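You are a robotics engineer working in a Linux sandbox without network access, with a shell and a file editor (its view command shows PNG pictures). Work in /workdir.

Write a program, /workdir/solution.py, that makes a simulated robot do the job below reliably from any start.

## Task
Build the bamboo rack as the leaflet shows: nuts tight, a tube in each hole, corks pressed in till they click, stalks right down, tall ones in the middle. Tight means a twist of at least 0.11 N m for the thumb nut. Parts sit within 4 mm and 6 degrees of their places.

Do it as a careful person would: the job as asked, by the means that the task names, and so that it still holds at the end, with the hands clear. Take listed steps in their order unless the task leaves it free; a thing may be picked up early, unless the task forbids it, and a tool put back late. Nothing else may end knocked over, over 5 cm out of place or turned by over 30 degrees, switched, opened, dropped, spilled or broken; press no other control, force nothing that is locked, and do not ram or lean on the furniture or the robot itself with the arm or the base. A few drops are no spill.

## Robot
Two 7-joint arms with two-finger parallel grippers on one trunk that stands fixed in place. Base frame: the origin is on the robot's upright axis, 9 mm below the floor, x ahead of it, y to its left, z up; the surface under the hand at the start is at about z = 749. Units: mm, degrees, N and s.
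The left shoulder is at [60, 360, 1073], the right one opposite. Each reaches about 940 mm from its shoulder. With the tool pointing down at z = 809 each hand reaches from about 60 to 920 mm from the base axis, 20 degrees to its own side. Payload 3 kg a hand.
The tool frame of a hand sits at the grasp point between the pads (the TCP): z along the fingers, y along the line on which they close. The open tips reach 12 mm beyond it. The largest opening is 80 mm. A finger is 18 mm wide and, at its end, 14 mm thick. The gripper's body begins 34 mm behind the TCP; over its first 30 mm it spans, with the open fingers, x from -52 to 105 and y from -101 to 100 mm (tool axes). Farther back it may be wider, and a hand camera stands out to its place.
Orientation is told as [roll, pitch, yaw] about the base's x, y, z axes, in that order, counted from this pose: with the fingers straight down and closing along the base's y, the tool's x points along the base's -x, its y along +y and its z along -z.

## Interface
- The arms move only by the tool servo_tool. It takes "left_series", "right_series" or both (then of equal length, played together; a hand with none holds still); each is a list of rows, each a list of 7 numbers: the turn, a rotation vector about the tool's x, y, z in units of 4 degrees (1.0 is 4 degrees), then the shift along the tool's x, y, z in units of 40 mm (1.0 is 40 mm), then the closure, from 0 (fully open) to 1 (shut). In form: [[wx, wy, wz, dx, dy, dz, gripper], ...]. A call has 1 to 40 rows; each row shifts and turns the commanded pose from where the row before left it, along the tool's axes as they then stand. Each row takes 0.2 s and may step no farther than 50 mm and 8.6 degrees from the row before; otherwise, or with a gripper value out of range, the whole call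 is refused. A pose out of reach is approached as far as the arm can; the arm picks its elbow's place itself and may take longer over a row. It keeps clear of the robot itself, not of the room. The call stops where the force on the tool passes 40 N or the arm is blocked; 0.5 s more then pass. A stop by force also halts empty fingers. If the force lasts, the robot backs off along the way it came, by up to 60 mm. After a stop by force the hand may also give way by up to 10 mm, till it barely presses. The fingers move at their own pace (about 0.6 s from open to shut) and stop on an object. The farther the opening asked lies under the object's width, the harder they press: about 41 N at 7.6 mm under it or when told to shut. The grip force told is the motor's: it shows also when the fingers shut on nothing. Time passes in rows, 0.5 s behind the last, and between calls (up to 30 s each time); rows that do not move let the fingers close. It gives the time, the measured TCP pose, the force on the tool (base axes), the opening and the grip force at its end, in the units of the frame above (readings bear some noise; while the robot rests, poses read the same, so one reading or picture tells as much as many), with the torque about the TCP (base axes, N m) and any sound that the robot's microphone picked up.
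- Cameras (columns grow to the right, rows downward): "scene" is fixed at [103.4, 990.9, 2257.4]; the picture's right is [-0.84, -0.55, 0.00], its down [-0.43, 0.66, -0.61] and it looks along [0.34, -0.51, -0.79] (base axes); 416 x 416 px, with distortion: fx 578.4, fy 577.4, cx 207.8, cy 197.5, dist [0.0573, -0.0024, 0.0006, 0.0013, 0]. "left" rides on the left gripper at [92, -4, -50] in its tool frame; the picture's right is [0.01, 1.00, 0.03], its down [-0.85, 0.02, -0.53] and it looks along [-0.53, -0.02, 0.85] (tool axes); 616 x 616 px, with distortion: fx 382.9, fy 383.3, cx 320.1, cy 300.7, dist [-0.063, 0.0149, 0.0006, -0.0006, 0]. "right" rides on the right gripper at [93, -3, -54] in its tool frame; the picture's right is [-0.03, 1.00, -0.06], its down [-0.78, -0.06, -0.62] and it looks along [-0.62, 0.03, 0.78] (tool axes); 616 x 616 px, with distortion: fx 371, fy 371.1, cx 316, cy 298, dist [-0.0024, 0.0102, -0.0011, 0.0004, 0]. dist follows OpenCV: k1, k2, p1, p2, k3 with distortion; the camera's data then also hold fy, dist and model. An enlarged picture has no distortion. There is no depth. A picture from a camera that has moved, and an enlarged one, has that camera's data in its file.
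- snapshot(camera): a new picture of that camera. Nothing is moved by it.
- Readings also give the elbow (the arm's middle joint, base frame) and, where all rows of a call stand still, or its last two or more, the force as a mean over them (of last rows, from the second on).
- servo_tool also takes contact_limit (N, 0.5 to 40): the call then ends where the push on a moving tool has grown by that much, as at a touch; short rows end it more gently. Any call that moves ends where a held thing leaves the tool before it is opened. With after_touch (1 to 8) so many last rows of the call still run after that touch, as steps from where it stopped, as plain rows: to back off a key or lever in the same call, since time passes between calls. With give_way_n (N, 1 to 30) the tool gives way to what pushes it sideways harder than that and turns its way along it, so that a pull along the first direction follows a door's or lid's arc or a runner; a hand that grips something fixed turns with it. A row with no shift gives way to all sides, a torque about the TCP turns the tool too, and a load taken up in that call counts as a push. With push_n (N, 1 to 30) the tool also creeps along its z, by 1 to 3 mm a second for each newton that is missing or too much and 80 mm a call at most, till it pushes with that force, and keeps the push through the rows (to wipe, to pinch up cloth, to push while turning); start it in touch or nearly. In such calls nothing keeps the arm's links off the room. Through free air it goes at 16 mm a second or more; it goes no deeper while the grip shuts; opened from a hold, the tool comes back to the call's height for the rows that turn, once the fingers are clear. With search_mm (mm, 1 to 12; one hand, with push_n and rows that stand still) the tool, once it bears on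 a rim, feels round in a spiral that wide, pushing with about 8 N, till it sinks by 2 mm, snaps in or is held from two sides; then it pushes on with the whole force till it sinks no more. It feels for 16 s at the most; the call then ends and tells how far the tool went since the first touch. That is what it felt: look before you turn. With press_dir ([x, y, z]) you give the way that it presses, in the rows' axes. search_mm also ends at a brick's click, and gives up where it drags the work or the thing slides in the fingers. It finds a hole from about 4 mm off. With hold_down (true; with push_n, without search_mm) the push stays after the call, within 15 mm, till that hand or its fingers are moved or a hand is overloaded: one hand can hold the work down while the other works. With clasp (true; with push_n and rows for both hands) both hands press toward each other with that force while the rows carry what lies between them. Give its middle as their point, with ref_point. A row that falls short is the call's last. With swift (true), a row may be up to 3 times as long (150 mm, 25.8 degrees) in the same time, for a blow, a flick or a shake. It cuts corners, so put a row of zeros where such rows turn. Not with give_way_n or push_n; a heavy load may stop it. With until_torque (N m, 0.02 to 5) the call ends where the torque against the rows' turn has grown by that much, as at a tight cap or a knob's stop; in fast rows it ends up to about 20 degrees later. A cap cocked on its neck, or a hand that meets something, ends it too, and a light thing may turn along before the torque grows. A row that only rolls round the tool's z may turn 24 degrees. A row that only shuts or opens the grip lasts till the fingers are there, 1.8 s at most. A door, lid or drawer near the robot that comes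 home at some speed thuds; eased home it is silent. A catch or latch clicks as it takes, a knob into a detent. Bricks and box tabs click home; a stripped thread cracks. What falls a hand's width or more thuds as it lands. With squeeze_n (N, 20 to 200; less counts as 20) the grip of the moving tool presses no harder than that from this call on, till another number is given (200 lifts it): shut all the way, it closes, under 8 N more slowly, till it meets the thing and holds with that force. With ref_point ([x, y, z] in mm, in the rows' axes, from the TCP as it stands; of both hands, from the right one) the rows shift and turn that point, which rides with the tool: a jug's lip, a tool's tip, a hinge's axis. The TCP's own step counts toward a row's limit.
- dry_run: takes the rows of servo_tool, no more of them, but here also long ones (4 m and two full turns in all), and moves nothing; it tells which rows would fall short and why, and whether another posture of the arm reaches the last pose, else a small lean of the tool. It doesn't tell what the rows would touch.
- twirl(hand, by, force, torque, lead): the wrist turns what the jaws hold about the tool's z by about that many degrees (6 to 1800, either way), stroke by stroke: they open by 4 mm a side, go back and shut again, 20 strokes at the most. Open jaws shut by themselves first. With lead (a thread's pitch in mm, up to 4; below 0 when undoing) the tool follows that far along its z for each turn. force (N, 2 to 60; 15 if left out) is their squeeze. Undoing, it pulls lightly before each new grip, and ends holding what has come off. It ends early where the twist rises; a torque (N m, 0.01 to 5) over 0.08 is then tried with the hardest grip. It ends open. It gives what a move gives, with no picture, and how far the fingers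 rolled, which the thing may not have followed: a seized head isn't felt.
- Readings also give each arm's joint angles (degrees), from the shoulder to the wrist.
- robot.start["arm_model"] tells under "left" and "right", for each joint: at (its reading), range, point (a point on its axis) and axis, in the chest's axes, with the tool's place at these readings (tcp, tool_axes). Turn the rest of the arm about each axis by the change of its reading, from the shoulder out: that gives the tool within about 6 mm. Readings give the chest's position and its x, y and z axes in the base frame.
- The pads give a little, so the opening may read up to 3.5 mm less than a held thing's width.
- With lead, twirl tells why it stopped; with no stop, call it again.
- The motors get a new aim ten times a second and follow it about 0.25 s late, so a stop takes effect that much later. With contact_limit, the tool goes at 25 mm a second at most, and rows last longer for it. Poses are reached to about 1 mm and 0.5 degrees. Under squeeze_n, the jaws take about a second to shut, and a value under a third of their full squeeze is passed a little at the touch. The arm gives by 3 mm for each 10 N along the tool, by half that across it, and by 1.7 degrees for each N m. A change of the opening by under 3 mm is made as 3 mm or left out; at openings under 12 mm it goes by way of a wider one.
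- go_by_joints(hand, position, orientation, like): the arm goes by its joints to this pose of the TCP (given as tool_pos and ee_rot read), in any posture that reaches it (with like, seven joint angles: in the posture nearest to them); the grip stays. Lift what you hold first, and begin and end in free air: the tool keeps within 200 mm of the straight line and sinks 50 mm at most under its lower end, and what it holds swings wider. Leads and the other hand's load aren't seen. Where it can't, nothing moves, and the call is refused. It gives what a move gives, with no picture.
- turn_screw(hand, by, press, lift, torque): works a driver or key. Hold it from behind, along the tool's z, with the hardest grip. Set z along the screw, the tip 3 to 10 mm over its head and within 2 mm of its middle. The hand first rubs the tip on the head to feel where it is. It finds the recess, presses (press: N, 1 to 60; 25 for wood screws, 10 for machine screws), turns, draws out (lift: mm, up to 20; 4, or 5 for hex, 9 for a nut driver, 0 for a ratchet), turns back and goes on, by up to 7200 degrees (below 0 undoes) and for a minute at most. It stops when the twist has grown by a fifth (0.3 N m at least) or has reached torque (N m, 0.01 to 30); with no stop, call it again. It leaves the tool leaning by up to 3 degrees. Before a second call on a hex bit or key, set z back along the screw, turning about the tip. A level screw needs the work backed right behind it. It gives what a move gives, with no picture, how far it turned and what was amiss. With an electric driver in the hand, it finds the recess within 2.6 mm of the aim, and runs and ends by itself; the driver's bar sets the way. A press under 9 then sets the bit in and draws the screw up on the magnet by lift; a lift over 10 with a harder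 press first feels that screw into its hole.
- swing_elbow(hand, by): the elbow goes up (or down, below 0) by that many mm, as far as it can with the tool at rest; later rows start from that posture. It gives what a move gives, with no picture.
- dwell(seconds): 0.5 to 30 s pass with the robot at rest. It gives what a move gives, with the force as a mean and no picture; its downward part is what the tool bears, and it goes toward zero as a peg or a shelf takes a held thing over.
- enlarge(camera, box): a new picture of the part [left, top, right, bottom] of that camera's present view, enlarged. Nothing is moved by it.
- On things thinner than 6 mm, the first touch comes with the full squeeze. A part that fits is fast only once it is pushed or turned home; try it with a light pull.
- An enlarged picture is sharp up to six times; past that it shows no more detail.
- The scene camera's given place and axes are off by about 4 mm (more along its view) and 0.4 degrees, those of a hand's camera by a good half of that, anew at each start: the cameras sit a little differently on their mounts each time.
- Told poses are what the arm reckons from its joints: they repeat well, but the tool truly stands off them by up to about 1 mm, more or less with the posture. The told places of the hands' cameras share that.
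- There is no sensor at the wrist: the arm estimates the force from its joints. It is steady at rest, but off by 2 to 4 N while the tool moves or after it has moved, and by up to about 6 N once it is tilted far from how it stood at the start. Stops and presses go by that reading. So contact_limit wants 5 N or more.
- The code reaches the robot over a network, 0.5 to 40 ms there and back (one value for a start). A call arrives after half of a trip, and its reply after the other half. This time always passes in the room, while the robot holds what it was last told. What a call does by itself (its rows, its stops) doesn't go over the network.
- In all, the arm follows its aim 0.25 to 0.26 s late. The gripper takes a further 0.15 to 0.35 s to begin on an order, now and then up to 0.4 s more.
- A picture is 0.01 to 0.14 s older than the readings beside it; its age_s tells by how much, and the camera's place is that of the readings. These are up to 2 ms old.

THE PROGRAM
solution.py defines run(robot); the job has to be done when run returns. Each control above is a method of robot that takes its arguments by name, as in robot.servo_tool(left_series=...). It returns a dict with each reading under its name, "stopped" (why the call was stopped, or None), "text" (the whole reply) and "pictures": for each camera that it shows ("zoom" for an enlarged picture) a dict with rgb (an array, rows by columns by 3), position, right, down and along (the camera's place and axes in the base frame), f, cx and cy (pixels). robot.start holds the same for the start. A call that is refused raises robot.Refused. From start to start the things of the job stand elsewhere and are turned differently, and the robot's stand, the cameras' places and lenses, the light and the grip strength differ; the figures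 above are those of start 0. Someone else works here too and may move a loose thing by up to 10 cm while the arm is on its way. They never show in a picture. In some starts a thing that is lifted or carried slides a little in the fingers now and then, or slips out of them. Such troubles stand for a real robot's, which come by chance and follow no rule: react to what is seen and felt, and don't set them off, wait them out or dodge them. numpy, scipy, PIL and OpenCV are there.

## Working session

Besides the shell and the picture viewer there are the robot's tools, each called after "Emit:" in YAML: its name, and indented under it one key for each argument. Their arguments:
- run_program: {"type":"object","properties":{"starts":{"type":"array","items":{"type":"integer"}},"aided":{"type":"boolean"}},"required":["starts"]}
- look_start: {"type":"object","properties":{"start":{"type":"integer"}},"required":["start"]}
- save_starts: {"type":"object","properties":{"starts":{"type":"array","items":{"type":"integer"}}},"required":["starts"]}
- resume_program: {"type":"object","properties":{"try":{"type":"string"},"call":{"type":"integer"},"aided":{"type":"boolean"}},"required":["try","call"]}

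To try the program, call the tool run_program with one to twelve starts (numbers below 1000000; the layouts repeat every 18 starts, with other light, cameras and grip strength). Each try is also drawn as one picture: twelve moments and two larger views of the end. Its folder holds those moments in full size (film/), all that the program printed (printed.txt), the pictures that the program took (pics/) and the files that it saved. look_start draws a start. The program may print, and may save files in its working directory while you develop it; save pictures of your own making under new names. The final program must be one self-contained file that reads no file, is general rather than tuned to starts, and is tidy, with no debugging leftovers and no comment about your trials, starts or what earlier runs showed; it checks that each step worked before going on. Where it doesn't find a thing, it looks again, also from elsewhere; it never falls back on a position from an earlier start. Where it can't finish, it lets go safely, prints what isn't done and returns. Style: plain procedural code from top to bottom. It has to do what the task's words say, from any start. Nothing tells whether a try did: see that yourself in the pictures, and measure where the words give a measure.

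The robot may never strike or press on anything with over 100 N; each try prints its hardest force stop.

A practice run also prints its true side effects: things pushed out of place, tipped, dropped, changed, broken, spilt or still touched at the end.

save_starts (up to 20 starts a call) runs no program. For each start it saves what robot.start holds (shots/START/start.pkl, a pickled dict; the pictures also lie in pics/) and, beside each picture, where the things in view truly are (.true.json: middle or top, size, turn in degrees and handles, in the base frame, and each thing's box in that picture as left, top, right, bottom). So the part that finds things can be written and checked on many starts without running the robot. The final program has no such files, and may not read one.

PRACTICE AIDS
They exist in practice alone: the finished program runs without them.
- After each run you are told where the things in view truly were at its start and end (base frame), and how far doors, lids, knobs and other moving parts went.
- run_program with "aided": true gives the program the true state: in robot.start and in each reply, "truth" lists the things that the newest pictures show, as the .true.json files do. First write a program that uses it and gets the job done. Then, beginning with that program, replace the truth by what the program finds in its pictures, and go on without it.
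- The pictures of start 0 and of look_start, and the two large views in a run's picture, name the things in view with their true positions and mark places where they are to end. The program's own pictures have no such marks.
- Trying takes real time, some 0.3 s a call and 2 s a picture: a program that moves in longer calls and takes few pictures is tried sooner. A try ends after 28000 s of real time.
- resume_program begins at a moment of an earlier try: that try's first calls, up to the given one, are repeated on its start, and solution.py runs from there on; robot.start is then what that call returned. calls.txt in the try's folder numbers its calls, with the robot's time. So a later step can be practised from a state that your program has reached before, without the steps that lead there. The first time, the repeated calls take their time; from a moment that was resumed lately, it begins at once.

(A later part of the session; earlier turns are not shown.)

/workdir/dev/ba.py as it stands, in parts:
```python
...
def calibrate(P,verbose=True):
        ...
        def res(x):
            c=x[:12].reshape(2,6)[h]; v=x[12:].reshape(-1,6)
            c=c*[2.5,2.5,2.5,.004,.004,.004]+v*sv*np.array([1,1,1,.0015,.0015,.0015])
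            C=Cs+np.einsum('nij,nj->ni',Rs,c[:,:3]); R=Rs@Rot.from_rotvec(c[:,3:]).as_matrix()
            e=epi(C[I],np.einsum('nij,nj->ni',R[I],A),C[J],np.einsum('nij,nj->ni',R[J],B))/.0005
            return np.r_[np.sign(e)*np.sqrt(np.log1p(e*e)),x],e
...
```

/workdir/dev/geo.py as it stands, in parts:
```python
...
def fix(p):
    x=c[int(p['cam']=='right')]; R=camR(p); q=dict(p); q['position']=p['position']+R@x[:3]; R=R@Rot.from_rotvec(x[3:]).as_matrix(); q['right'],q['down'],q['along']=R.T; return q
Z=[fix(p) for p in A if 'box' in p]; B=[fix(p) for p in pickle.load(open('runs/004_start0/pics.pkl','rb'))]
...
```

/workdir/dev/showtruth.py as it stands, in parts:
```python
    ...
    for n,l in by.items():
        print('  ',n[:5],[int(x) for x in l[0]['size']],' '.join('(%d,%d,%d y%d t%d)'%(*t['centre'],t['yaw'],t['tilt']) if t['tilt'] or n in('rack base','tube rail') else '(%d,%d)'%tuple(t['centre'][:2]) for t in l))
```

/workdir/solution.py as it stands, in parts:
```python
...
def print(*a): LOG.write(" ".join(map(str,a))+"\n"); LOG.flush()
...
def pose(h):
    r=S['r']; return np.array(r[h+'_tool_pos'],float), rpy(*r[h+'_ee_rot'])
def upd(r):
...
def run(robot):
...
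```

View /workdir/view/m.png

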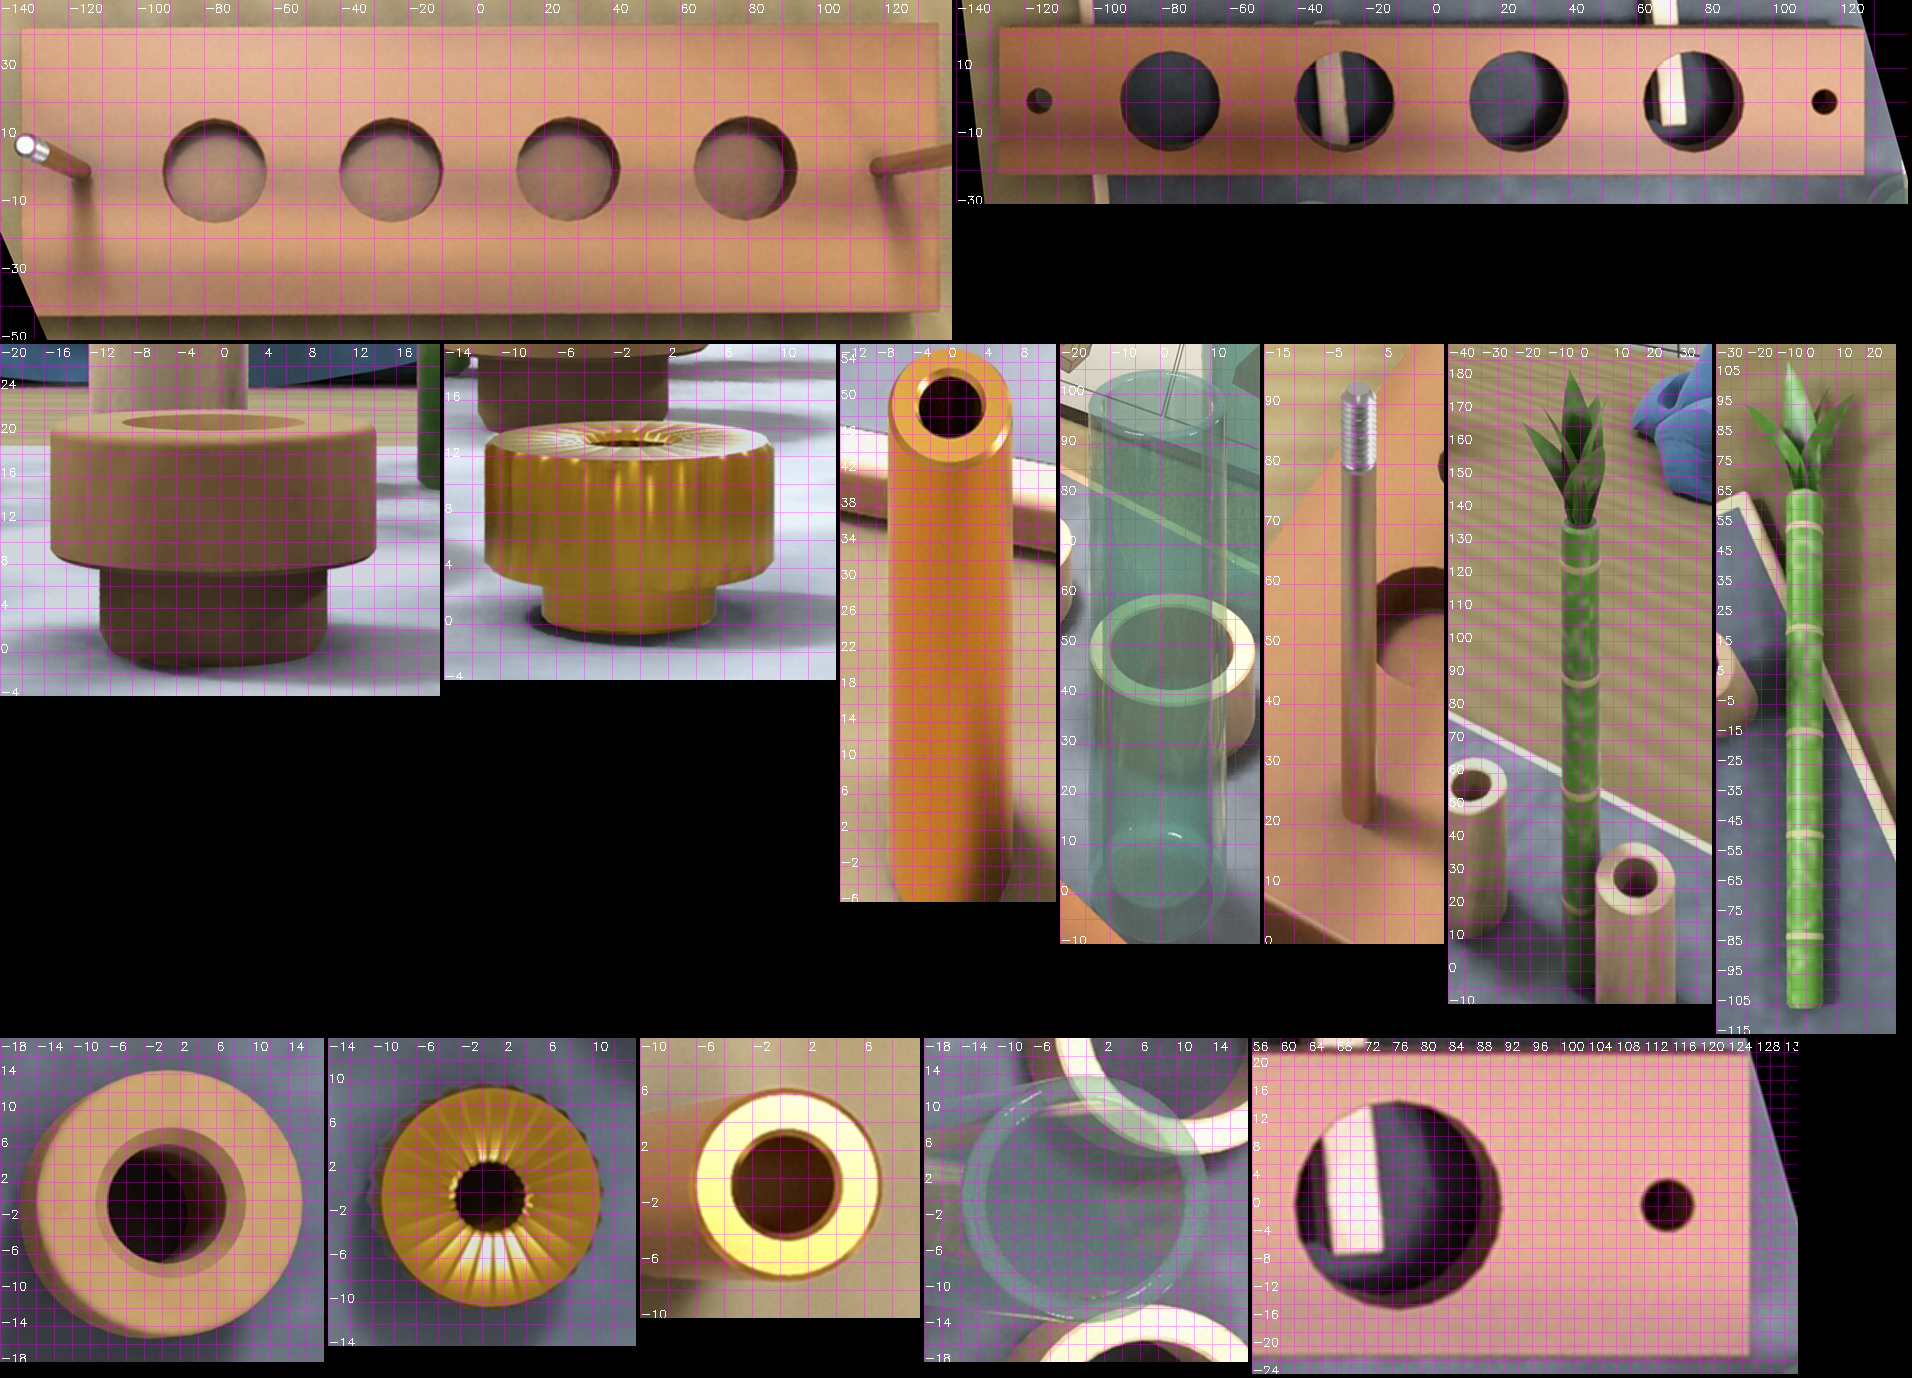

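```bash
cd /workdir
mkdir -p dev/src; cat > dev/src/10_head.py <<'E'
"""Builds the bamboo rack: sleeves, rail, thumb nuts, tubes, corks and stalks, in the leaflet's order.

The hand cameras calibrate themselves on a survey of the table. Things are found by matching
their outlines to the edges in several pictures. One hand carries a part while the other watches
it from the side, so that it is lined up with its seat before it goes in.

Lengths are in mm and angles in degrees. A pose is a 4 x 4 matrix in the base frame.
"""
from itertools import combinations, product
from types import SimpleNamespace as Record

import cv2
import numpy as np
from scipy.spatial import cKDTree
from scipy.spatial.transform import Rotation

HANDS = ("left", "right")
OTHER = {"left": "right", "right": "left"}
SIDE = {"left": 1, "right": -1}
X_AXIS, Y_AXIS, UP = np.eye(3)

# The kit at its nominal size. The origin of a thing is the middle of its foot.
HOLES = (-75, -25, 25, 75)
RODS = (-112.5, 112.5)
BASE_TOP, POCKET_FLOOR, RAIL_FOOT, RAIL_TOP, ROD_TOP = 21.0, 13.0, 69.0, 77.5, 89.6
TUBE_LENGTH, TUBE_FLOOR, CORK_PLUG, CORK_LENGTH = 96.2, 4.4, 8.8, 20.0
MAT = 7.6
STEM = {"short stalk": 133.5, "tall stalk": 167.0}
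LEAVES = 41.0

# Solids as (is round, middle x, middle y, half x, half y, lowest z, highest z).
SOLIDS = {
    "base": [(False, 0, 0, 130, 41, 1.5, BASE_TOP)] + [(True, x, 0, 2.87, 2.87, BASE_TOP, ROD_TOP - 1) for x in RODS],
    "rail": [(False, 0, 0, 124.15, 21.15, 0, 8.5)],
    "sleeve": [(True, 0, 0, 6.7, 6.7, 0.4, 47.6)],
    "nut": [(True, 0, 0, 10.15, 10.15, 4.2, 12.3), (True, 0, 0, 6.05, 6.05, 0.3, 4.2)],
    "tube": [(True, 0, 0, 13.45, 13.45, 1.5, TUBE_LENGTH)],
    "cork": [(True, 0, 0, 14.4, 14.4, CORK_PLUG, 19.5), (True, 0, 0, 10.1, 10.1, 1.0, CORK_PLUG)],
    "short stalk": [(True, 0, 0, 5.55, 5.55, 0.3, STEM["short stalk"])],
    "tall stalk": [(True, 0, 0, 5.55, 5.55, 0.3, STEM["tall stalk"])],
    "stalk holder": [(True, 0, 0, 11.5, 11.5, 0, 38)],
    "tube holder": [(True, 0, 0, 19.5, 19.5, 0, 18)],
    "hole": [],
}
# Further circles that show on a thing, as (middle x, z, radius).
CIRCLES = {
    "base": [(x, BASE_TOP, 14.6) for x in HOLES],
    "rail": [(x, 8.5, 14.3) for x in HOLES] + [(x, 8.5, 3.65) for x in RODS],
    "sleeve": [(0, 0.2, 3.6), (0, 47.8, 3.6)],
    "nut": [(0, 0.2, 3.1), (0, 12.4, 3.1)],
    "tube": [(0, TUBE_LENGTH, 10.8)],
    "cork": [(0, 0, 6.4), (0, CORK_LENGTH, 8.1)],
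    "short stalk": [(0, 22 + 33.3 * k, 5.9) for k in range(4)],
    "tall stalk": [(0, 22 + 33.3 * k, 5.9) for k in range(5)],
    "stalk holder": [(0, 38, 6.6)],
    "tube holder": [(0, 18, 14.5)],
    "hole": [(0, 0, 14.5)],
}

# What the program knows at present; run() fills it.
now = Record()


# ---------------------------------------------------------------- poses

def unit(v):
    return v / np.maximum(np.linalg.norm(v, axis=-1, keepdims=True), 1e-9)


def turn(axis, degrees):
    return Rotation.from_rotvec(unit(np.asarray(axis, float)) * np.radians(degrees)).as_matrix()


def turn_onto(a, b):
    """The least rotation that takes direction a to direction b."""
    axis = np.cross(a, b)
    if np.linalg.norm(axis) < 1e-9:
        axis = np.cross(a, X_AXIS if abs(a[0]) < 0.9 else Y_AXIS)
    return turn(axis, angle_between(a, b))


def angle_between(a, b):
    return np.degrees(np.arctan2(np.linalg.norm(np.cross(a, b)), np.dot(a, b)))


def heading(v):
    return np.degrees(np.arctan2(v[1], v[0]))


def pose_of(position, axes=np.eye(3)):
    pose = np.eye(4)
    pose[:3, :3], pose[:3, 3] = axes, position
    return pose


def shifted(pose, by):
    return pose_of(pose[:3, 3] + by, pose[:3, :3])


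def inverse(pose):
    return pose_of(-pose[:3, 3] @ pose[:3, :3], pose[:3, :3].T)


def to_world(pose, points):
    return np.asarray(points) @ pose[:3, :3].T + pose[:3, 3]


def to_local(pose, points):
    return (np.asarray(points) - pose[:3, 3]) @ pose[:3, :3]


def tool_axes(roll=0.0, pitch=0.0, yaw=0.0):
    return Rotation.from_euler("xyz", [roll, pitch, yaw], degrees=True).as_matrix() @ np.diag([-1.0, 1.0, -1.0])


def difference(pose, goal):
    """Shift and rotation vector (radians) that lead from one pose to another."""
    return np.r_[goal[:3, 3] - pose[:3, 3], Rotation.from_matrix(goal[:3, :3] @ pose[:3, :3].T).as_rotvec()]


def advanced(pose, step):
    return pose_of(pose[:3, 3] + step[:3], Rotation.from_rotvec(step[3:]).as_matrix() @ pose[:3, :3])


def tilt(pose):
    return angle_between(pose[:3, 2], UP)


def grid(*ranges):
    return np.stack(np.meshgrid(*ranges, indexing="ij"), -1).reshape(-1, len(ranges)).astype(float)


def span(reach, step):
    return np.arange(-int(reach / step), int(reach / step) + 1) * step


E
cat > dev/src/20_shapes.py <<'E'
# ---------------------------------------------------------------- shapes

def thing(kind, pose, score=0.0):
    solids = [(s[0], *(now.scale * np.array(s[1:]))) for s in SOLIDS[kind]]
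    return Record(kind=kind, pose=pose, score=score, solids=solids, circles=now.scale * np.array(CIRCLES[kind]))


def placed(body, pose):
    return Record(**{**vars(body), "pose": pose})


def length_of(kind):
    return now.scale * (STEM[kind] + LEAVES if kind in STEM else max(s[6] for s in SOLIDS[kind]))


def middle_of(body):
    return to_world(body.pose, UP * length_of(body.kind) / 2)


def gripper(pose, opening):
    """A hand as solids: pads, finger shanks, body, side box, camera, bracket and wrist."""
    fingers = [(False, 0, side * (opening / 2 + y), half_x, half_y, low, high)
               for y, half_x, half_y, low, high in ((6.7, 8.8, 6.7, -5.6, 12.0), (11, 9.5, 8, -14, -5.6),
                                                    (16.5, 10.5, 8.5, -34, -14)) for side in (-1, 1)]
    body = [(False, 0, 0, 21, 103, -130, -34), (False, -40, 0, 13, 17, -86, -43), (False, 93, 0, 24, 22, -90, -42),
            (False, 52, 0, 30, 17, -104, -68), (True, 0, 0, 46, 46, -305, -95), (False, 0, 62, 30, 30, -162, -120)]
    return Record(kind="hand", pose=pose, solids=fingers + body)


def distance_to(body, points):
    """How far points lie outside a body (below zero: inside it)."""
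    local = to_local(body.pose, points)
    nearest = np.full(len(local), np.inf)
    for is_round, x, y, half_x, half_y, low, high in body.solids:
        dx, dy = abs(local[:, 0] - x), abs(local[:, 1] - y)
        dx, dy = (np.hypot(dx, dy) - half_x, -np.inf) if is_round else (dx - half_x, dy - half_y)
        dz = np.maximum(low - local[:, 2], local[:, 2] - high)
        outside = np.sqrt(np.maximum(dx, 0) ** 2 + np.maximum(dy, 0) ** 2 + np.maximum(dz, 0) ** 2)
        nearest = np.minimum(nearest, outside + np.minimum(np.maximum(np.maximum(dx, dy), dz), 0))
    return nearest


def hidden(points, eye, bodies):
    """Which points cannot be seen from the eye because one of the bodies is in the way."""
    blocked = np.zeros(len(points), bool)
    for body in bodies:
        grow = 0.6 if body.kind == "hand" else -0.12
        start = to_local(body.pose, eye)
        ray = to_local(body.pose, points) - start + 1e-9
        for is_round, x, y, half_x, half_y, low, high in body.solids:
            origin = start - [x, y, (low + high) / 2]
            half = np.array([half_x, half_y, (high - low) / 2]) + grow
            enter, leave = -origin / ray - half / abs(ray), -origin / ray + half / abs(ray)
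            if is_round:
                a, b = (ray[:, :2] ** 2).sum(1), ray[:, :2] @ origin[:2]
                root = b * b - a * (origin[:2] @ origin[:2] - half[0] ** 2)
                root = np.sign(root) * np.sqrt(abs(root))
                enter[:, 0], leave[:, 0] = (-b - root) / a, (-b + root) / a
            blocked |= np.maximum(enter.max(1), 0.15) < np.minimum(leave.min(1), 1)
    return blocked


def line_edge(a, b, spacing):
    a, b = np.array(a, float), np.array(b, float)
    count = int(max(2, np.linalg.norm(b - a) / spacing))
    return np.c_[a + (np.arange(count)[:, None] + 0.5) / count * (b - a), np.tile(unit(b - a), (count, 1))]


def circle_edge(x, y, z, radius, spacing):
    a = np.linspace(0, 2 * np.pi, int(max(8, 2 * np.pi * radius / spacing)), endpoint=False)
    return np.c_[x + radius * np.cos(a), y + radius * np.sin(a), z + 0 * a, -np.sin(a), np.cos(a), 0 * a]


def outline(body, eye, spacing):
    """Points and tangents of the edges that a body shows to the eye."""
    seen_from = to_local(body.pose, eye)
    edges = [circle_edge(x, 0, z, radius, spacing) for x, z, radius in body.circles]
    for is_round, x, y, half_x, half_y, low, high in body.solids:
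        if is_round:
            edges += [circle_edge(x, y, z, half_x, spacing) for z in (low, high)]
            dx, dy = seen_from[0] - x, seen_from[1] - y
            aside = np.arccos(min(1.0, half_x / max(np.hypot(dx, dy), 1e-6)))
            corners = [(x + half_x * np.cos(a), y + half_x * np.sin(a))
                       for a in np.arctan2(dy, dx) + np.array([-aside, aside]) if aside > 0]
        else:
            corners = [(x + i * half_x, y + j * half_y) for i, j in ((-1, -1), (-1, 1), (1, 1), (1, -1))]
            edges += [line_edge((*corners[i - 1], z), (*corners[i], z), spacing) for i in range(4) for z in (low, high)]
        edges += [line_edge((*corner, low), (*corner, high), spacing) for corner in corners]
    edges = np.vstack(edges)
    points, tangents = to_world(body.pose, edges[:, :3]), edges[:, 3:] @ body.pose[:3, :3].T
    keep = ~hidden(points, eye, [body]) & (abs((unit(points - eye) * tangents).sum(1)) < 0.96)
    return points[keep], tangents[keep]


E
cat > dev/src/40_view.py <<'E'
# ---------------------------------------------------------------- pictures

def make_view(picture, hand, hands):
    """A picture without distortion, with its edges, and with the hands that stand in its way."""
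    rgb, f = picture["rgb"], picture["f"]
    lens = np.array([[f, 0, picture["cx"]], [0, f, picture["cy"]], [0, 0, 1]])
    if "dist" in picture:
        given = lens.copy()
        given[1, 1] = picture["fy"]
        maps = cv2.initUndistortRectifyMap(given, np.array(picture["dist"], float), None, lens, rgb.shape[1::-1], cv2.CV_32F)
        rgb = cv2.remap(rgb, *maps, cv2.INTER_CUBIC, borderMode=cv2.BORDER_REPLICATE)
    axes = Rotation.from_matrix(np.c_[picture["right"], picture["down"], picture["along"]]).as_matrix()
    view = Record(hand=hand, hands=hands, rgb=rgb, f=f, centre=lens[:2, 2], size=len(rgb),
                  pose=pose_of(picture["position"], axes) @ now.camera_error[hand])
    colour_axes = np.array([[0.33, 0.34, 0.33], [-0.9, 0.9, 0], [-0.35, -0.35, 0.7]], np.float32)
    view.image = cv2.GaussianBlur(24 * np.sqrt(rgb.astype(np.float32) + 16), (0, 0), 0.9) @ colour_axes.T
    gx, gy = (cv2.Sobel(view.image, -1, i, 1 - i, scale=1 / 8) for i in (1, 0))
    xx, xy, yy = (gx * gx).sum(2), (gx * gy).sum(2), (gy * gy).sum(2)
    view.grain = float(np.clip(2.2 * np.sqrt(np.percentile(xx + yy, 35)), 1.2, 4.0))
    pixels = grid(*[np.arange(4, view.size, 8)] * 2)[:, ::-1]
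    covered = hidden(view.pose[:3, 3] + 300 * rays(view, pixels), view.pose[:3, 3], hands)
    covered = cv2.dilate(covered.reshape(-1, int(np.sqrt(len(pixels)))).astype(np.uint8), np.ones((3, 3)))
    view.free = 1 - cv2.resize(covered, rgb.shape[1::-1], interpolation=cv2.INTER_NEAREST)
    view.edges = ((xx - yy + 2j * xy) / (xx + yy + view.grain ** 2)).astype(np.complex64)
    view.free[[0, -1]] = view.free[:, [0, -1]] = 0
    return view


def rays(view, pixels):
    return unit(np.c_[(pixels - view.centre) / view.f, np.ones(len(pixels))]) @ view.pose[:3, :3].T


def project(view, points):
    local = to_local(view.pose, points)
    return view.f * local[..., :2] / np.maximum(local[..., 2:], 1) + view.centre


def pixel_size(view, point):
    return max(to_local(view.pose, point)[2], 1) / view.f


def look_up(image, pixels):
    index = np.clip(pixels + 0.5, 0, len(image) - 1).astype(np.int32)
    return image[index[..., 1], index[..., 0]]


def matched_features(views):
    """Features that two views share: both views' numbers and both rays in the cameras' axes."""
    sift = cv2.SIFT_create(1200, contrastThreshold=0.03, enable_precise_upscale=True)
    features = []
    for view in views:
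        keys, described = sift.detectAndCompute(cv2.cvtColor(view.rgb, cv2.COLOR_RGB2GRAY), view.free)
        features.append((rays(view, np.array([key.pt for key in keys])) @ view.pose[:3, :3], described))
    matches = []
    for i, j in combinations(range(len(views)), 2):
        for best, second in cv2.BFMatcher().knnMatch(features[i][1], features[j][1], k=2):
            if best.distance < 0.75 * second.distance:
                matches.append((i, j, *features[i][0][best.queryIdx], *features[j][0][best.trainIdx]))
    matches = np.array(matches)
    return matches[:, 0].astype(int), matches[:, 1].astype(int), matches[:, 2:5], matches[:, 5:]


def crossing(poses_a, rays_a, poses_b, rays_b):
    """By what angle pairs of rays miss each other, where they come nearest, and the sine between them."""
    a, b = np.einsum("nij,nj->ni", poses_a[:, :3, :3], rays_a), np.einsum("nij,nj->ni", poses_b[:, :3, :3], rays_b)
    baseline = poses_b[:, :3, 3] - poses_a[:, :3, 3]
    across_a, across_b, normal = np.cross(baseline, a), np.cross(baseline, b), np.cross(a, b)
    miss = (across_a * b).sum(1) / np.sqrt((across_a ** 2 + across_b ** 2).sum(1) + 1e-9)
    depth = (across_b * normal).sum(1) / ((normal ** 2).sum(1) + 1e-12)
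    return miss, poses_a[:, :3, 3] + depth[:, None] * a, np.linalg.norm(normal, axis=1) * (depth > 150)


def calibrate(views):
    """Finds how each camera truly sits on its hand, corrects the views, and returns the points that they share."""
    i, j, rays_i, rays_j = matched_features(views)
    count = len(views)
    to_views = np.zeros((6 * count, 12 + 6 * count))
    for k, view in enumerate(views):
        first = 6 * HANDS.index(view.hand)
        to_views[6 * k:6 * k + 6, first:first + 6] = np.diag([2.5] * 3 + [0.004] * 3)
        to_views[6 * k:6 * k + 6, 12 + 6 * k:18 + 6 * k] = np.diag([0.25] * 3 + [0.0004] * 3)
    share = np.minimum(1, 60 / np.bincount(i * count + j)[i * count + j])
    errors = np.zeros(12 + 6 * count)
    for noise in (0.004, 0.002, 0.001, 0.0007) + (0.0005,) * 5:
        poses = np.array([v.pose @ advanced(np.eye(4), e) for v, e in zip(views, (to_views @ errors).reshape(-1, 6))])
        miss, points, parallax = crossing(poses[i], rays_i, poses[j], rays_j)
        slope = np.zeros((len(i), 6 * count))
        for k, step in enumerate(1e-5 * np.eye(6)):
            nudged = poses @ advanced(np.eye(4), step)
            slope[np.arange(len(i)), 6 * i + k] = (crossing(nudged[i], rays_i, poses[j], rays_j)[0] - miss) / 1e-5
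            slope[np.arange(len(i)), 6 * j + k] = (crossing(poses[i], rays_i, nudged[j], rays_j)[0] - miss) / 1e-5
        slope = slope @ to_views
        weighted = slope.T * (share * (abs(miss) < 5 * noise) * (parallax > 0) / (noise ** 2 + miss ** 2))
        errors -= np.linalg.solve(weighted @ slope + np.eye(len(errors)), weighted @ miss + errors)
    for view, pose in zip(views, poses):
        view.pose = pose
    for hand, error in zip(HANDS, errors[:12].reshape(2, 6) * ([2.5] * 3 + [0.004] * 3)):
        now.camera_error[hand] = now.camera_error[hand] @ advanced(np.eye(4), error)
    return points[(abs(miss) < 0.0012) & (parallax > 0.15)]


# ---------------------------------------------------------------- matching outlines

def shown_edges(view, group, spacing, others=()):
    """The part of a group's outline that the view shows, with other bodies and the hands in the way."""
    eye = view.pose[:3, 3]
    points, tangents = (np.vstack(parts) for parts in zip(*[outline(body, eye, spacing) for body in group]))
    pixels = project(view, points)
    keep = (pixels.min(1) > 4) & (pixels.max(1) < view.size - 5)
    points, tangents = points[keep], tangents[keep]
    keep = ~hidden(points, eye, [body for body in (*group, *others, *view.hands) if body.kind != "tube"])
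    return points[keep], tangents[keep]


def agreement(view, points, tangents, shifts):
    """For each shift of an outline and each of its points: the pixel, and +1 on an edge along it, -1 on one across."""
    along = unit(project(view, points + tangents) - project(view, points))
    local = to_local(view.pose, points).astype(np.float32) + (shifts @ view.pose[:3, :3]).astype(np.float32)[:, None]
    pixels = local[..., :2] * (np.float32(view.f) / np.maximum(local[..., 2:], 1)) + view.centre.astype(np.float32)
    return pixels, -(look_up(view.edges, pixels) * ((along[:, 0] - 1j * along[:, 1]) ** 2).astype(np.complex64)).real


def scores(group, views, shifts=np.zeros((1, 3)), others=(), spacing=2.0):
    """How well the views show a group of bodies after each of some small shifts: 0 not at all, 1 perfectly."""
    total, count = np.zeros(len(shifts)), 5
    for view in views:
        points, tangents = shown_edges(view, group, spacing, others)
        if len(points):
            total += agreement(view, points, tangents, shifts)[1].sum(1)
            count += len(points)
    return total / count


def nearest_edges(view, points, tangents, reach):
    """For outline points: the direction in which they can be measured, the way to the nearest edge, and its clearness."""
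    pixels = project(view, points)
    along = unit(project(view, points + 0.1 * tangents) - pixels)
    across = along[:, ::-1] * [1, -1]
    slope = np.stack([((project(view, points + 0.1 * axis) - pixels) * across).sum(1) / 0.1 for axis in np.eye(3)], 1)
    per_mm = np.linalg.norm(slope, axis=1)
    width = np.clip(reach * per_mm, 1.0, 25.0)
    steps = span(2 * np.median(width) + 2, 0.75)
    profile = 0
    for aside in (-1.5, 0, 1.5):
        where = (pixels[:, None] + aside * along[:, None] + steps[:, None] * across[:, None]).astype(np.float32)
        profile = profile + cv2.remap(view.image, where, None, cv2.INTER_LINEAR, borderMode=cv2.BORDER_REPLICATE) / 3
    strength = np.linalg.norm(np.gradient(profile, 0.75, axis=1), axis=2)
    before, here, after = strength[:, :-2], strength[:, 1:-1], strength[:, 2:]
    found = look_up(view.edges, pixels[:, None] + steps[1:-1, None] * across[:, None])
    aligned = np.clip((found * ((across[:, :1] - 1j * across[:, 1:]) ** 2)).real / (abs(found) + 1e-6), 0, 1) ** 3
    offset = steps[1:-1] + 0.75 * np.clip((after - before) / (2 * np.maximum(2 * here - before - after, 1e-6)), -0.5, 0.5)
    clear = (here >= before) * (here > after) * aligned * here ** 2 / (here ** 2 + view.grain ** 2)
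    best = np.arange(len(points)), (clear * here ** 0.3 * np.exp(-0.5 * (offset / width[:, None]) ** 2)).argmax(1)
    return slope / per_mm[:, None], offset[best] / per_mm, clear[best], 1 / per_mm


def fit(groups, slacks, views, reaches=(2.5, 1.5, 0.8, 0.5, 0.3), others=(), spacing=2.0, resize=False):
    """Moves rigid groups of bodies until their outlines lie on the edges in the views.

    A slack is (pose, shifts, turns): how far a group may be off along and about the axes of that pose.
    Each view may itself be slightly off, which cancels between groups that it shows together.
    With resize, the size of the kit is fitted too. Returns the moved groups.
    """
    spreads = [np.r_[np.broadcast_to(shifts, 3), np.radians(np.broadcast_to(turns, 3))] for _, shifts, turns in slacks]
    spreads = np.concatenate(spreads + [np.full(3 * len(views), 0.4), [0.03 * resize]])
    state, scale, moved = np.zeros(len(spreads)), now.scale, groups
    for reach in reaches:
        rows, ways, weights, widths = [np.zeros((0, len(state)))], [[]], [[]], [[]]
        for (v, view), (g, group) in product(enumerate(views), enumerate(moved)):
            own = slice(6 * len(groups) + 3 * v, 6 * len(groups) + 3 * v + 3)
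            view = placed(view, shifted(view.pose, (state * spreads)[own]))
            rest = [body for other in moved if other is not group for body in other]
            points, tangents = shown_edges(view, group, spacing, [*rest, *others])
            if len(points) < 3:
                continue
            direction, way, clear, pixel = nearest_edges(view, points, tangents, reach)
            frame = slacks[g][0]
            row = np.zeros((len(points), len(state)))
            row[:, 6 * g:6 * g + 3] = direction @ frame[:3, :3]
            row[:, 6 * g + 3:6 * g + 6] = np.cross(points - frame[:3, 3], direction) @ frame[:3, :3]
            row[:, own] = -direction
            row[:, -1] = ((points - group[0].pose[:3, 3]) * direction).sum(1)
            rows.append(row * spreads)
            ways.append(way + rows[-1] @ state)
            weights.append(clear * min(1, 60 / len(points)) / (0.2 ** 2 + (0.5 * pixel) ** 2))
            widths.append(np.maximum(0.7 * reach, 0.7 * pixel))
        rows, ways, weights, widths = np.vstack(rows), np.concatenate(ways), np.concatenate(weights), np.concatenate(widths)
        for _ in range(4):
            weighted = rows.T * (weights / (1 + ((ways - rows @ state) / widths) ** 2) ** 2)
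            state = np.linalg.solve(weighted @ rows + np.eye(len(state)), weighted @ ways)
        now.scale = scale * (1 + state[-1] * spreads[-1])
        changes = [frame @ advanced(np.eye(4), (state * spreads)[6 * g:6 * g + 6]) @ inverse(frame)
                   for g, (frame, _, _) in enumerate(slacks)]
        moved = [[thing(body.kind, change @ body.pose) for body in group] for group, change in zip(groups, changes)]
    return moved


def refined(body, views, shifts=3.0, turns=0.0, others=(), **options):
    """One body, fitted to the views and scored."""
    body = fit([[body]], [(pose_of(middle_of(body), body.pose[:3, :3]), shifts, turns)], views, others=others, **options)[0][0]
    body.score = scores([body], views, others=others)[0]
    return body


E
cat > dev/lib.py <<'E'
import glob,pickle,os,sys,time,json
os.environ.setdefault('OMP_NUM_THREADS','1'); os.environ.setdefault('OPENBLAS_NUM_THREADS','1')
for _f in sorted(glob.glob('/workdir/dev/src/*.py')): exec(compile(open(_f).read(),_f,'exec'))
np.set_printoptions(precision=2,suppress=True,linewidth=170)
NAMES={'rack base':'base','brass sleeve':'sleeve','tube rail':'rail','glass tube':'tube','short bamboo stalk':'short stalk','tall bamboo stalk':'tall stalk','thumb nut':'nut','cork':'cork'}
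def load(s,tags=('first','survey')):
    A=pickle.load(open(f'/workdir/data/{s}/pics.pkl','rb'))
    now.scale=1.0; now.camera_error={h:np.eye(4) for h in HANDS}
    def hands(p):
        if 'read' not in p: return [gripper(pose_of(*p['tool']),80)]
        return [gripper(pose_of(p['read'][h+'_tool_pos'],tool_axes(*p['read'][h+'_ee_rot'])),80) for h in HANDS]
    V=[make_view(p,p['cam'],hands(p)) for p in A if p['tag'] in ('first','survey')]
    f=f'/workdir/data/{s}/cal2.pkl'
    if os.path.exists(f):
        poses,now.camera_error,pts=pickle.load(open(f,'rb'))
        for v,p in zip(V,poses): v.pose=p
    else:
        pts=calibrate(V); pickle.dump(([v.pose for v in V],now.camera_error,pts),open(f,'wb'))
    if 'geo' in tags: V=[make_view(p,p['cam'],hands(p)) for p in A if p['tag']=='geo' and 'box' in p]
    T=[dict(t,kind=NAMES[t['name']]) for t in A[0]['truth']]
    return V,pts,T
def draw(view,bodies,k=1,col=(255,0,255),spacing=None,im=None):
    if im is None: im=cv2.resize(view.rgb,None,fx=k,fy=k,interpolation=cv2.INTER_CUBIC)
    for b in bodies:
        sp=spacing or max(.5,5*pixel_size(view,b.pose[:3,3])/k)
        P,_=shown_edges(view,[b],sp,[o for o in bodies if o is not b])
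        for u in project(view,P): cv2.circle(im,(int(((u[0]+.5)*k-.5)*8),int(((u[1]+.5)*k-.5)*8)),5,col,-1,cv2.LINE_AA,3)
    return im
def sheet(ims,cols,size=None,out='/workdir/view/m.png',tags=None):
    c=[]
    for i,im in enumerate(ims):
        im=np.ascontiguousarray(im[::-1,::-1])
        if size: im=cv2.resize(im,(size,size),interpolation=cv2.INTER_AREA)
        if tags: cv2.putText(im,str(tags[i]),(4,16),0,.5,(255,0,0),2)
        c.append(im)
    while len(c)%cols: c.append(0*c[0])
    cv2.imwrite(out,np.vstack([np.hstack(c[i:i+cols]) for i in range(0,len(c),cols)])[...,::-1])
E
cat > dev/t1.py <<'E'
from lib import *
for s in map(int,sys.argv[1:]):
    t=time.time(); V,pts,T=load(s); t1=time.time()
    b=T[0]; base=thing('base',pose_of([b['centre'][0]+2,b['centre'][1]-1,b['foot_top_z'][0]+2],turn(UP,b['yaw'])))
    base=refined(base,V,5,(0.3,0.3,3),resize=True,spacing=4)
    r=[t for t in T if t['kind']=='rail'][0]; rail=thing('rail',pose_of([*r['centre'][:2],r['foot_top_z'][0]],turn(UP,r['yaw']))); s0=now.scale
    rail=refined(rail,V,3,1,spacing=4,resize=True)
    print(s,'%.1f %.1f'%(t1-t,time.time()-t1),'scale %.4f %.4f %.4f'%(s0,now.scale,b['size'][0]/260),base.pose[:3,3]-[*b['centre'][:2],b['foot_top_z'][0]],'%.2f tilt %.2f'%(base.score,tilt(base.pose)),rail.pose[:3,3]-[*r['centre'][:2],r['foot_top_z'][0]],'%.2f'%rail.score,len(pts),np.round([V[0].grain,V[1].grain],1))
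E
cd dev; (python3 t1.py 0 1 2 3 4 5 6 7 8 > /tmp/a & python3 t1.py 9 10 11 12 13 14 15 16 17 > /tmp/b; wait); cat /tmp/a /tmp/b
```

```text
0 3.2 0.6 scale 1.0238 1.0259 1.0269 [ 0.13 -0.44  0.14] 0.86 tilt 0.06 [-0.11 -0.4  -0.71] 0.91 1652 [2.7 2.7]
1 3.1 0.5 scale 1.0224 1.0237 1.0231 [0.6  0.11 0.35] 0.88 tilt 0.11 [0.54 0.68 0.23] 0.94 1282 [3.1 2.6]
2 3.1 0.5 scale 1.0263 1.0284 1.0269 [ 0.3  -0.86  0.28] 0.86 tilt 0.10 [ 0.43 -0.85 -0.42] 0.92 1510 [3.4 3. ]
3 3.0 0.5 scale 0.9664 0.9686 0.9692 [0.27 0.04 0.34] 0.88 tilt 0.04 [-0.02  0.99  0.1 ] 0.91 1525 [2.4 2.7]
4 3.1 0.5 scale 0.9780 0.9809 0.9808 [ 0.29 -0.45  0.33] 0.84 tilt 0.09 [ 0.3 -0.1 -0.2] 0.92 1864 [2.6 3.3]
5 3.2 0.5 scale 0.9649 0.9656 0.9654 [ 0.24 -0.47 -1.14] 0.86 tilt 0.14 [-0.14 -0.45 -0.5 ] 0.91 1847 [2.7 2.6]
6 3.4 0.5 scale 1.0306 1.0329 1.0346 [ 0.5  -0.02  0.7 ] 0.86 tilt 0.01 [ 0.69  0.17 -0.25] 0.93 1301 [3.6 3.5]
7 3.0 0.5 scale 1.0332 1.0359 1.0385 [ 0.66 -0.1   0.23] 0.83 tilt 0.09 [ 0.48 -0.22  0.4 ] 0.89 1651 [2.4 2.9]
8 2.9 0.5 scale 1.0022 1.0040 1.0038 [-0.92 -0.79 -0.7 ] 0.88 tilt 0.16 [-0.21 -0.4  -0.7 ] 0.92 1610 [2.6 3.4]
9 2.9 0.5 scale 1.0006 1.0038 1.0038 [-0.92  0.53 -0.5 ] 0.87 tilt 0.06 [-0.61  0.86 -0.44] 0.93 1298 [2.4 2.3]
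10 2.8 0.5 scale 0.9629 0.9624 0.9615 [ 1.24 -0.36 -0.99] 0.82 tilt 0.19 [ 0.7   0.67 -0.18] 0.92 1673 [2.9 2.5]
11 3.0 0.5 scale 1.0218 1.0240 1.0231 [-0.17  0.45 -0.  ] 0.87 tilt 0.11 [-0.5   0.06  1.06] 0.92 1467 [2.7 2.8]
12 3.0 0.5 scale 1.0342 1.0371 1.0385 [ 0.75 -0.5   1.16] 0.86 tilt 0.05 [ 0.26 -0.08  0.9 ] 0.91 1425 [3.2 2.6]
13 3.3 0.5 scale 0.9851 0.9872 0.9885 [ 0.72 -0.15 -0.62] 0.86 tilt 0.14 [ 0.49  0.57 -0.63] 0.90 2074 [2.8 3.2]
14 3.1 0.5 scale 0.9883 0.9906 0.9923 [-0.63 -0.22 -0.09] 0.86 tilt 0.04 [-0.02 -0.39 -0.89] 0.93 1796 [3.4 3.5]
15 3.0 0.5 scale 0.9960 0.9968 1.0000 [-0.87  0.5   0.48] 0.88 tilt 0.07 [-0.59 -0.3  -0.  ] 0.92 1312 [2.6 2.8]
16 3.0 0.5 scale 1.0098 1.0103 1.0115 [0.43 1.18 0.41] 0.88 tilt 0.06 [-0.49  0.63  0.29] 0.92 1823 [2.6 2.5]
17 3.0 0.5 scale 1.0216 1.0235 1.0231 [-0.23  0.88  0.15] 0.84 tilt 0.12 [0.5  1.12 0.16] 0.92 1852 [3.3 2.5]
```

```bash
cd /workdir/dev; cat > t2.py <<'E'
from lib import *
V,pts,T=load(0); now.scale=1.026
def ortho(V,z,x0,x1,y0,y1,k):
    Y,X=np.meshgrid(np.arange(y1,y0,-1/k),np.arange(x1,x0,-1/k)); P=np.stack([X,Y,X*0+z],-1); acc=0;n=0
    for v in V:
        u=project(v,P).astype(np.float32); w=look_up(v.free,u)[...,None].astype(float)
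        acc=acc+w*cv2.remap(v.rgb,u,None,cv2.INTER_LINEAR); n=n+w
    im=(acc/np.maximum(n,1)).astype(np.uint8); g=im.copy()
    for y in range(y0,y1,20): cv2.line(g,(int((y1-y)*k),0),(int((y1-y)*k),9999),(255,0,255),1)
    for x in range(x0,x1,20): cv2.line(g,(0,int((x1-x)*k)),(9999,int((x1-x)*k)),(255,0,255),1)
    im=cv2.addWeighted(im,.8,g,.2,0)
    for y in range(y0,y1,40): cv2.putText(im,str(y),(int((y1-y)*k),12),0,.4,(255,255,255),1)
    for x in range(x0,x1,40): cv2.putText(im,str(x),(0,int((x1-x)*k)),0,.4,(255,255,255),1)
    for p in pts[(pts[:,2]>790)]: cv2.circle(im,(int((y1-p[1])*k),int((x1-p[0])*k)),2,(255,0,0),-1)
    return im
cv2.imwrite('../view/m.png',ortho(V,757,520,1200,-460,540,1.8)[...,::-1])
for kind,c,hs,rs in(('stalk holder',[815,-280],np.arange(30,44,.5),np.arange(5,14,.25)),('tube holder',[805,320],np.arange(12,24,.5),np.arange(12,22,.25))):
    sh=grid(span(30,2),span(120,2),span(6,2)); b=thing(kind,pose_of([*c,757])); sc=scores([b],V,sh); out=[]
    for i in range(4):
        j=sc.argmax(); out.append(refined(placed(b,shifted(b.pose,sh[j])),V)); sc[np.linalg.norm(sh-sh[j],axis=1)<30]=0
        print(kind,out[-1].pose[:3,3],out[-1].score)
    top=to_world(out[0].pose,UP*length_of(kind)); r=[]
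    for x in rs:
        h=thing('hole',pose_of(top)); h.circles=np.array([[0,0,x*now.scale]]); r.append(scores([h],V)[0])
    print(dict(zip(rs[::2].tolist(),np.round(r[::2],2).tolist())))
h=thing('hole',pose_of([686,72,749],turn(UP,-23))); G,_,_=load(0,('geo',)); now.scale=1.026
b=refined(thing('base',h.pose),G[6:9],3,1)
for z in np.arange(9,17,.5):
    tot=[]
    for v in (G[6],G[8]):
        for x in HOLES:
            e=circle_edge(x*1.026,0,z*1.026,15,1); P=to_world(b.pose,e[:,:3]); t=e[:,3:]@b.pose[:3,:3].T; d=np.linalg.norm(P-v.pose[:3,3],axis=1); k=d>np.percentile(d,75)
            tot.append(agreement(v,P[k],t[k],np.zeros((1,3)))[1].mean())
    print(z,round(float(np.mean(tot)),2),end='; ')
E
python3 t2.py
```

```text
stalk holder [ 793.42 -234.35  757.66] 0.8446474280918811
stalk holder [ 790.08 -172.92  757.42] 0.780463289524821
stalk holder [ 796.31 -294.97  758.03] 0.5998642716980386
stalk holder [ 799.08 -356.58  758.65] 0.6393941961015974
{5.0: 0.84, 5.5: 0.87, 6.0: 0.87, 6.5: 0.86, 7.0: 0.84, 7.5: 0.81, 8.0: 0.73, 8.5: 0.62, 9.0: 0.62, 9.5: 0.74, 10.0: 0.84, 10.5: 0.88, 11.0: 0.9, 11.5: 0.9, 12.0: 0.88, 12.5: 0.84, 13.0: 0.77, 13.5: 0.64}
tube holder [796.85 235.74 752.82] 0.8491890691008962
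tube holder [808.05 357.98 752.94] 0.838452947055736
tube holder [802.42 296.8  752.98] 0.7993256395513361
tube holder [812.87 419.02 754.01] 0.7837247530381004
{12.0: 0.83, 12.5: 0.9, 13.0: 0.94, 13.5: 0.95, 14.0: 0.95, 14.5: 0.94, 15.0: 0.92, 15.5: 0.87, 16.0: 0.77, 16.5: 0.68, 17.0: 0.72, 17.5: 0.81, 18.0: 0.85, 18.5: 0.88, 19.0: 0.89, 19.5: 0.9, 20.0: 0.89, 20.5: 0.86, 21.0: 0.8, 21.5: 0.7}
9.0 0.78; 9.5 0.8; 10.0 0.81; 10.5 0.87; 11.0 0.93; 11.5 0.96; 12.0 0.96; 12.5 0.93; 13.0 0.7; 13.5 0.22; 14.0 0.12; 14.5 0.19; 15.0 0.25; 15.5 0.28; 16.0 0.28; 16.5 0.26; 
```

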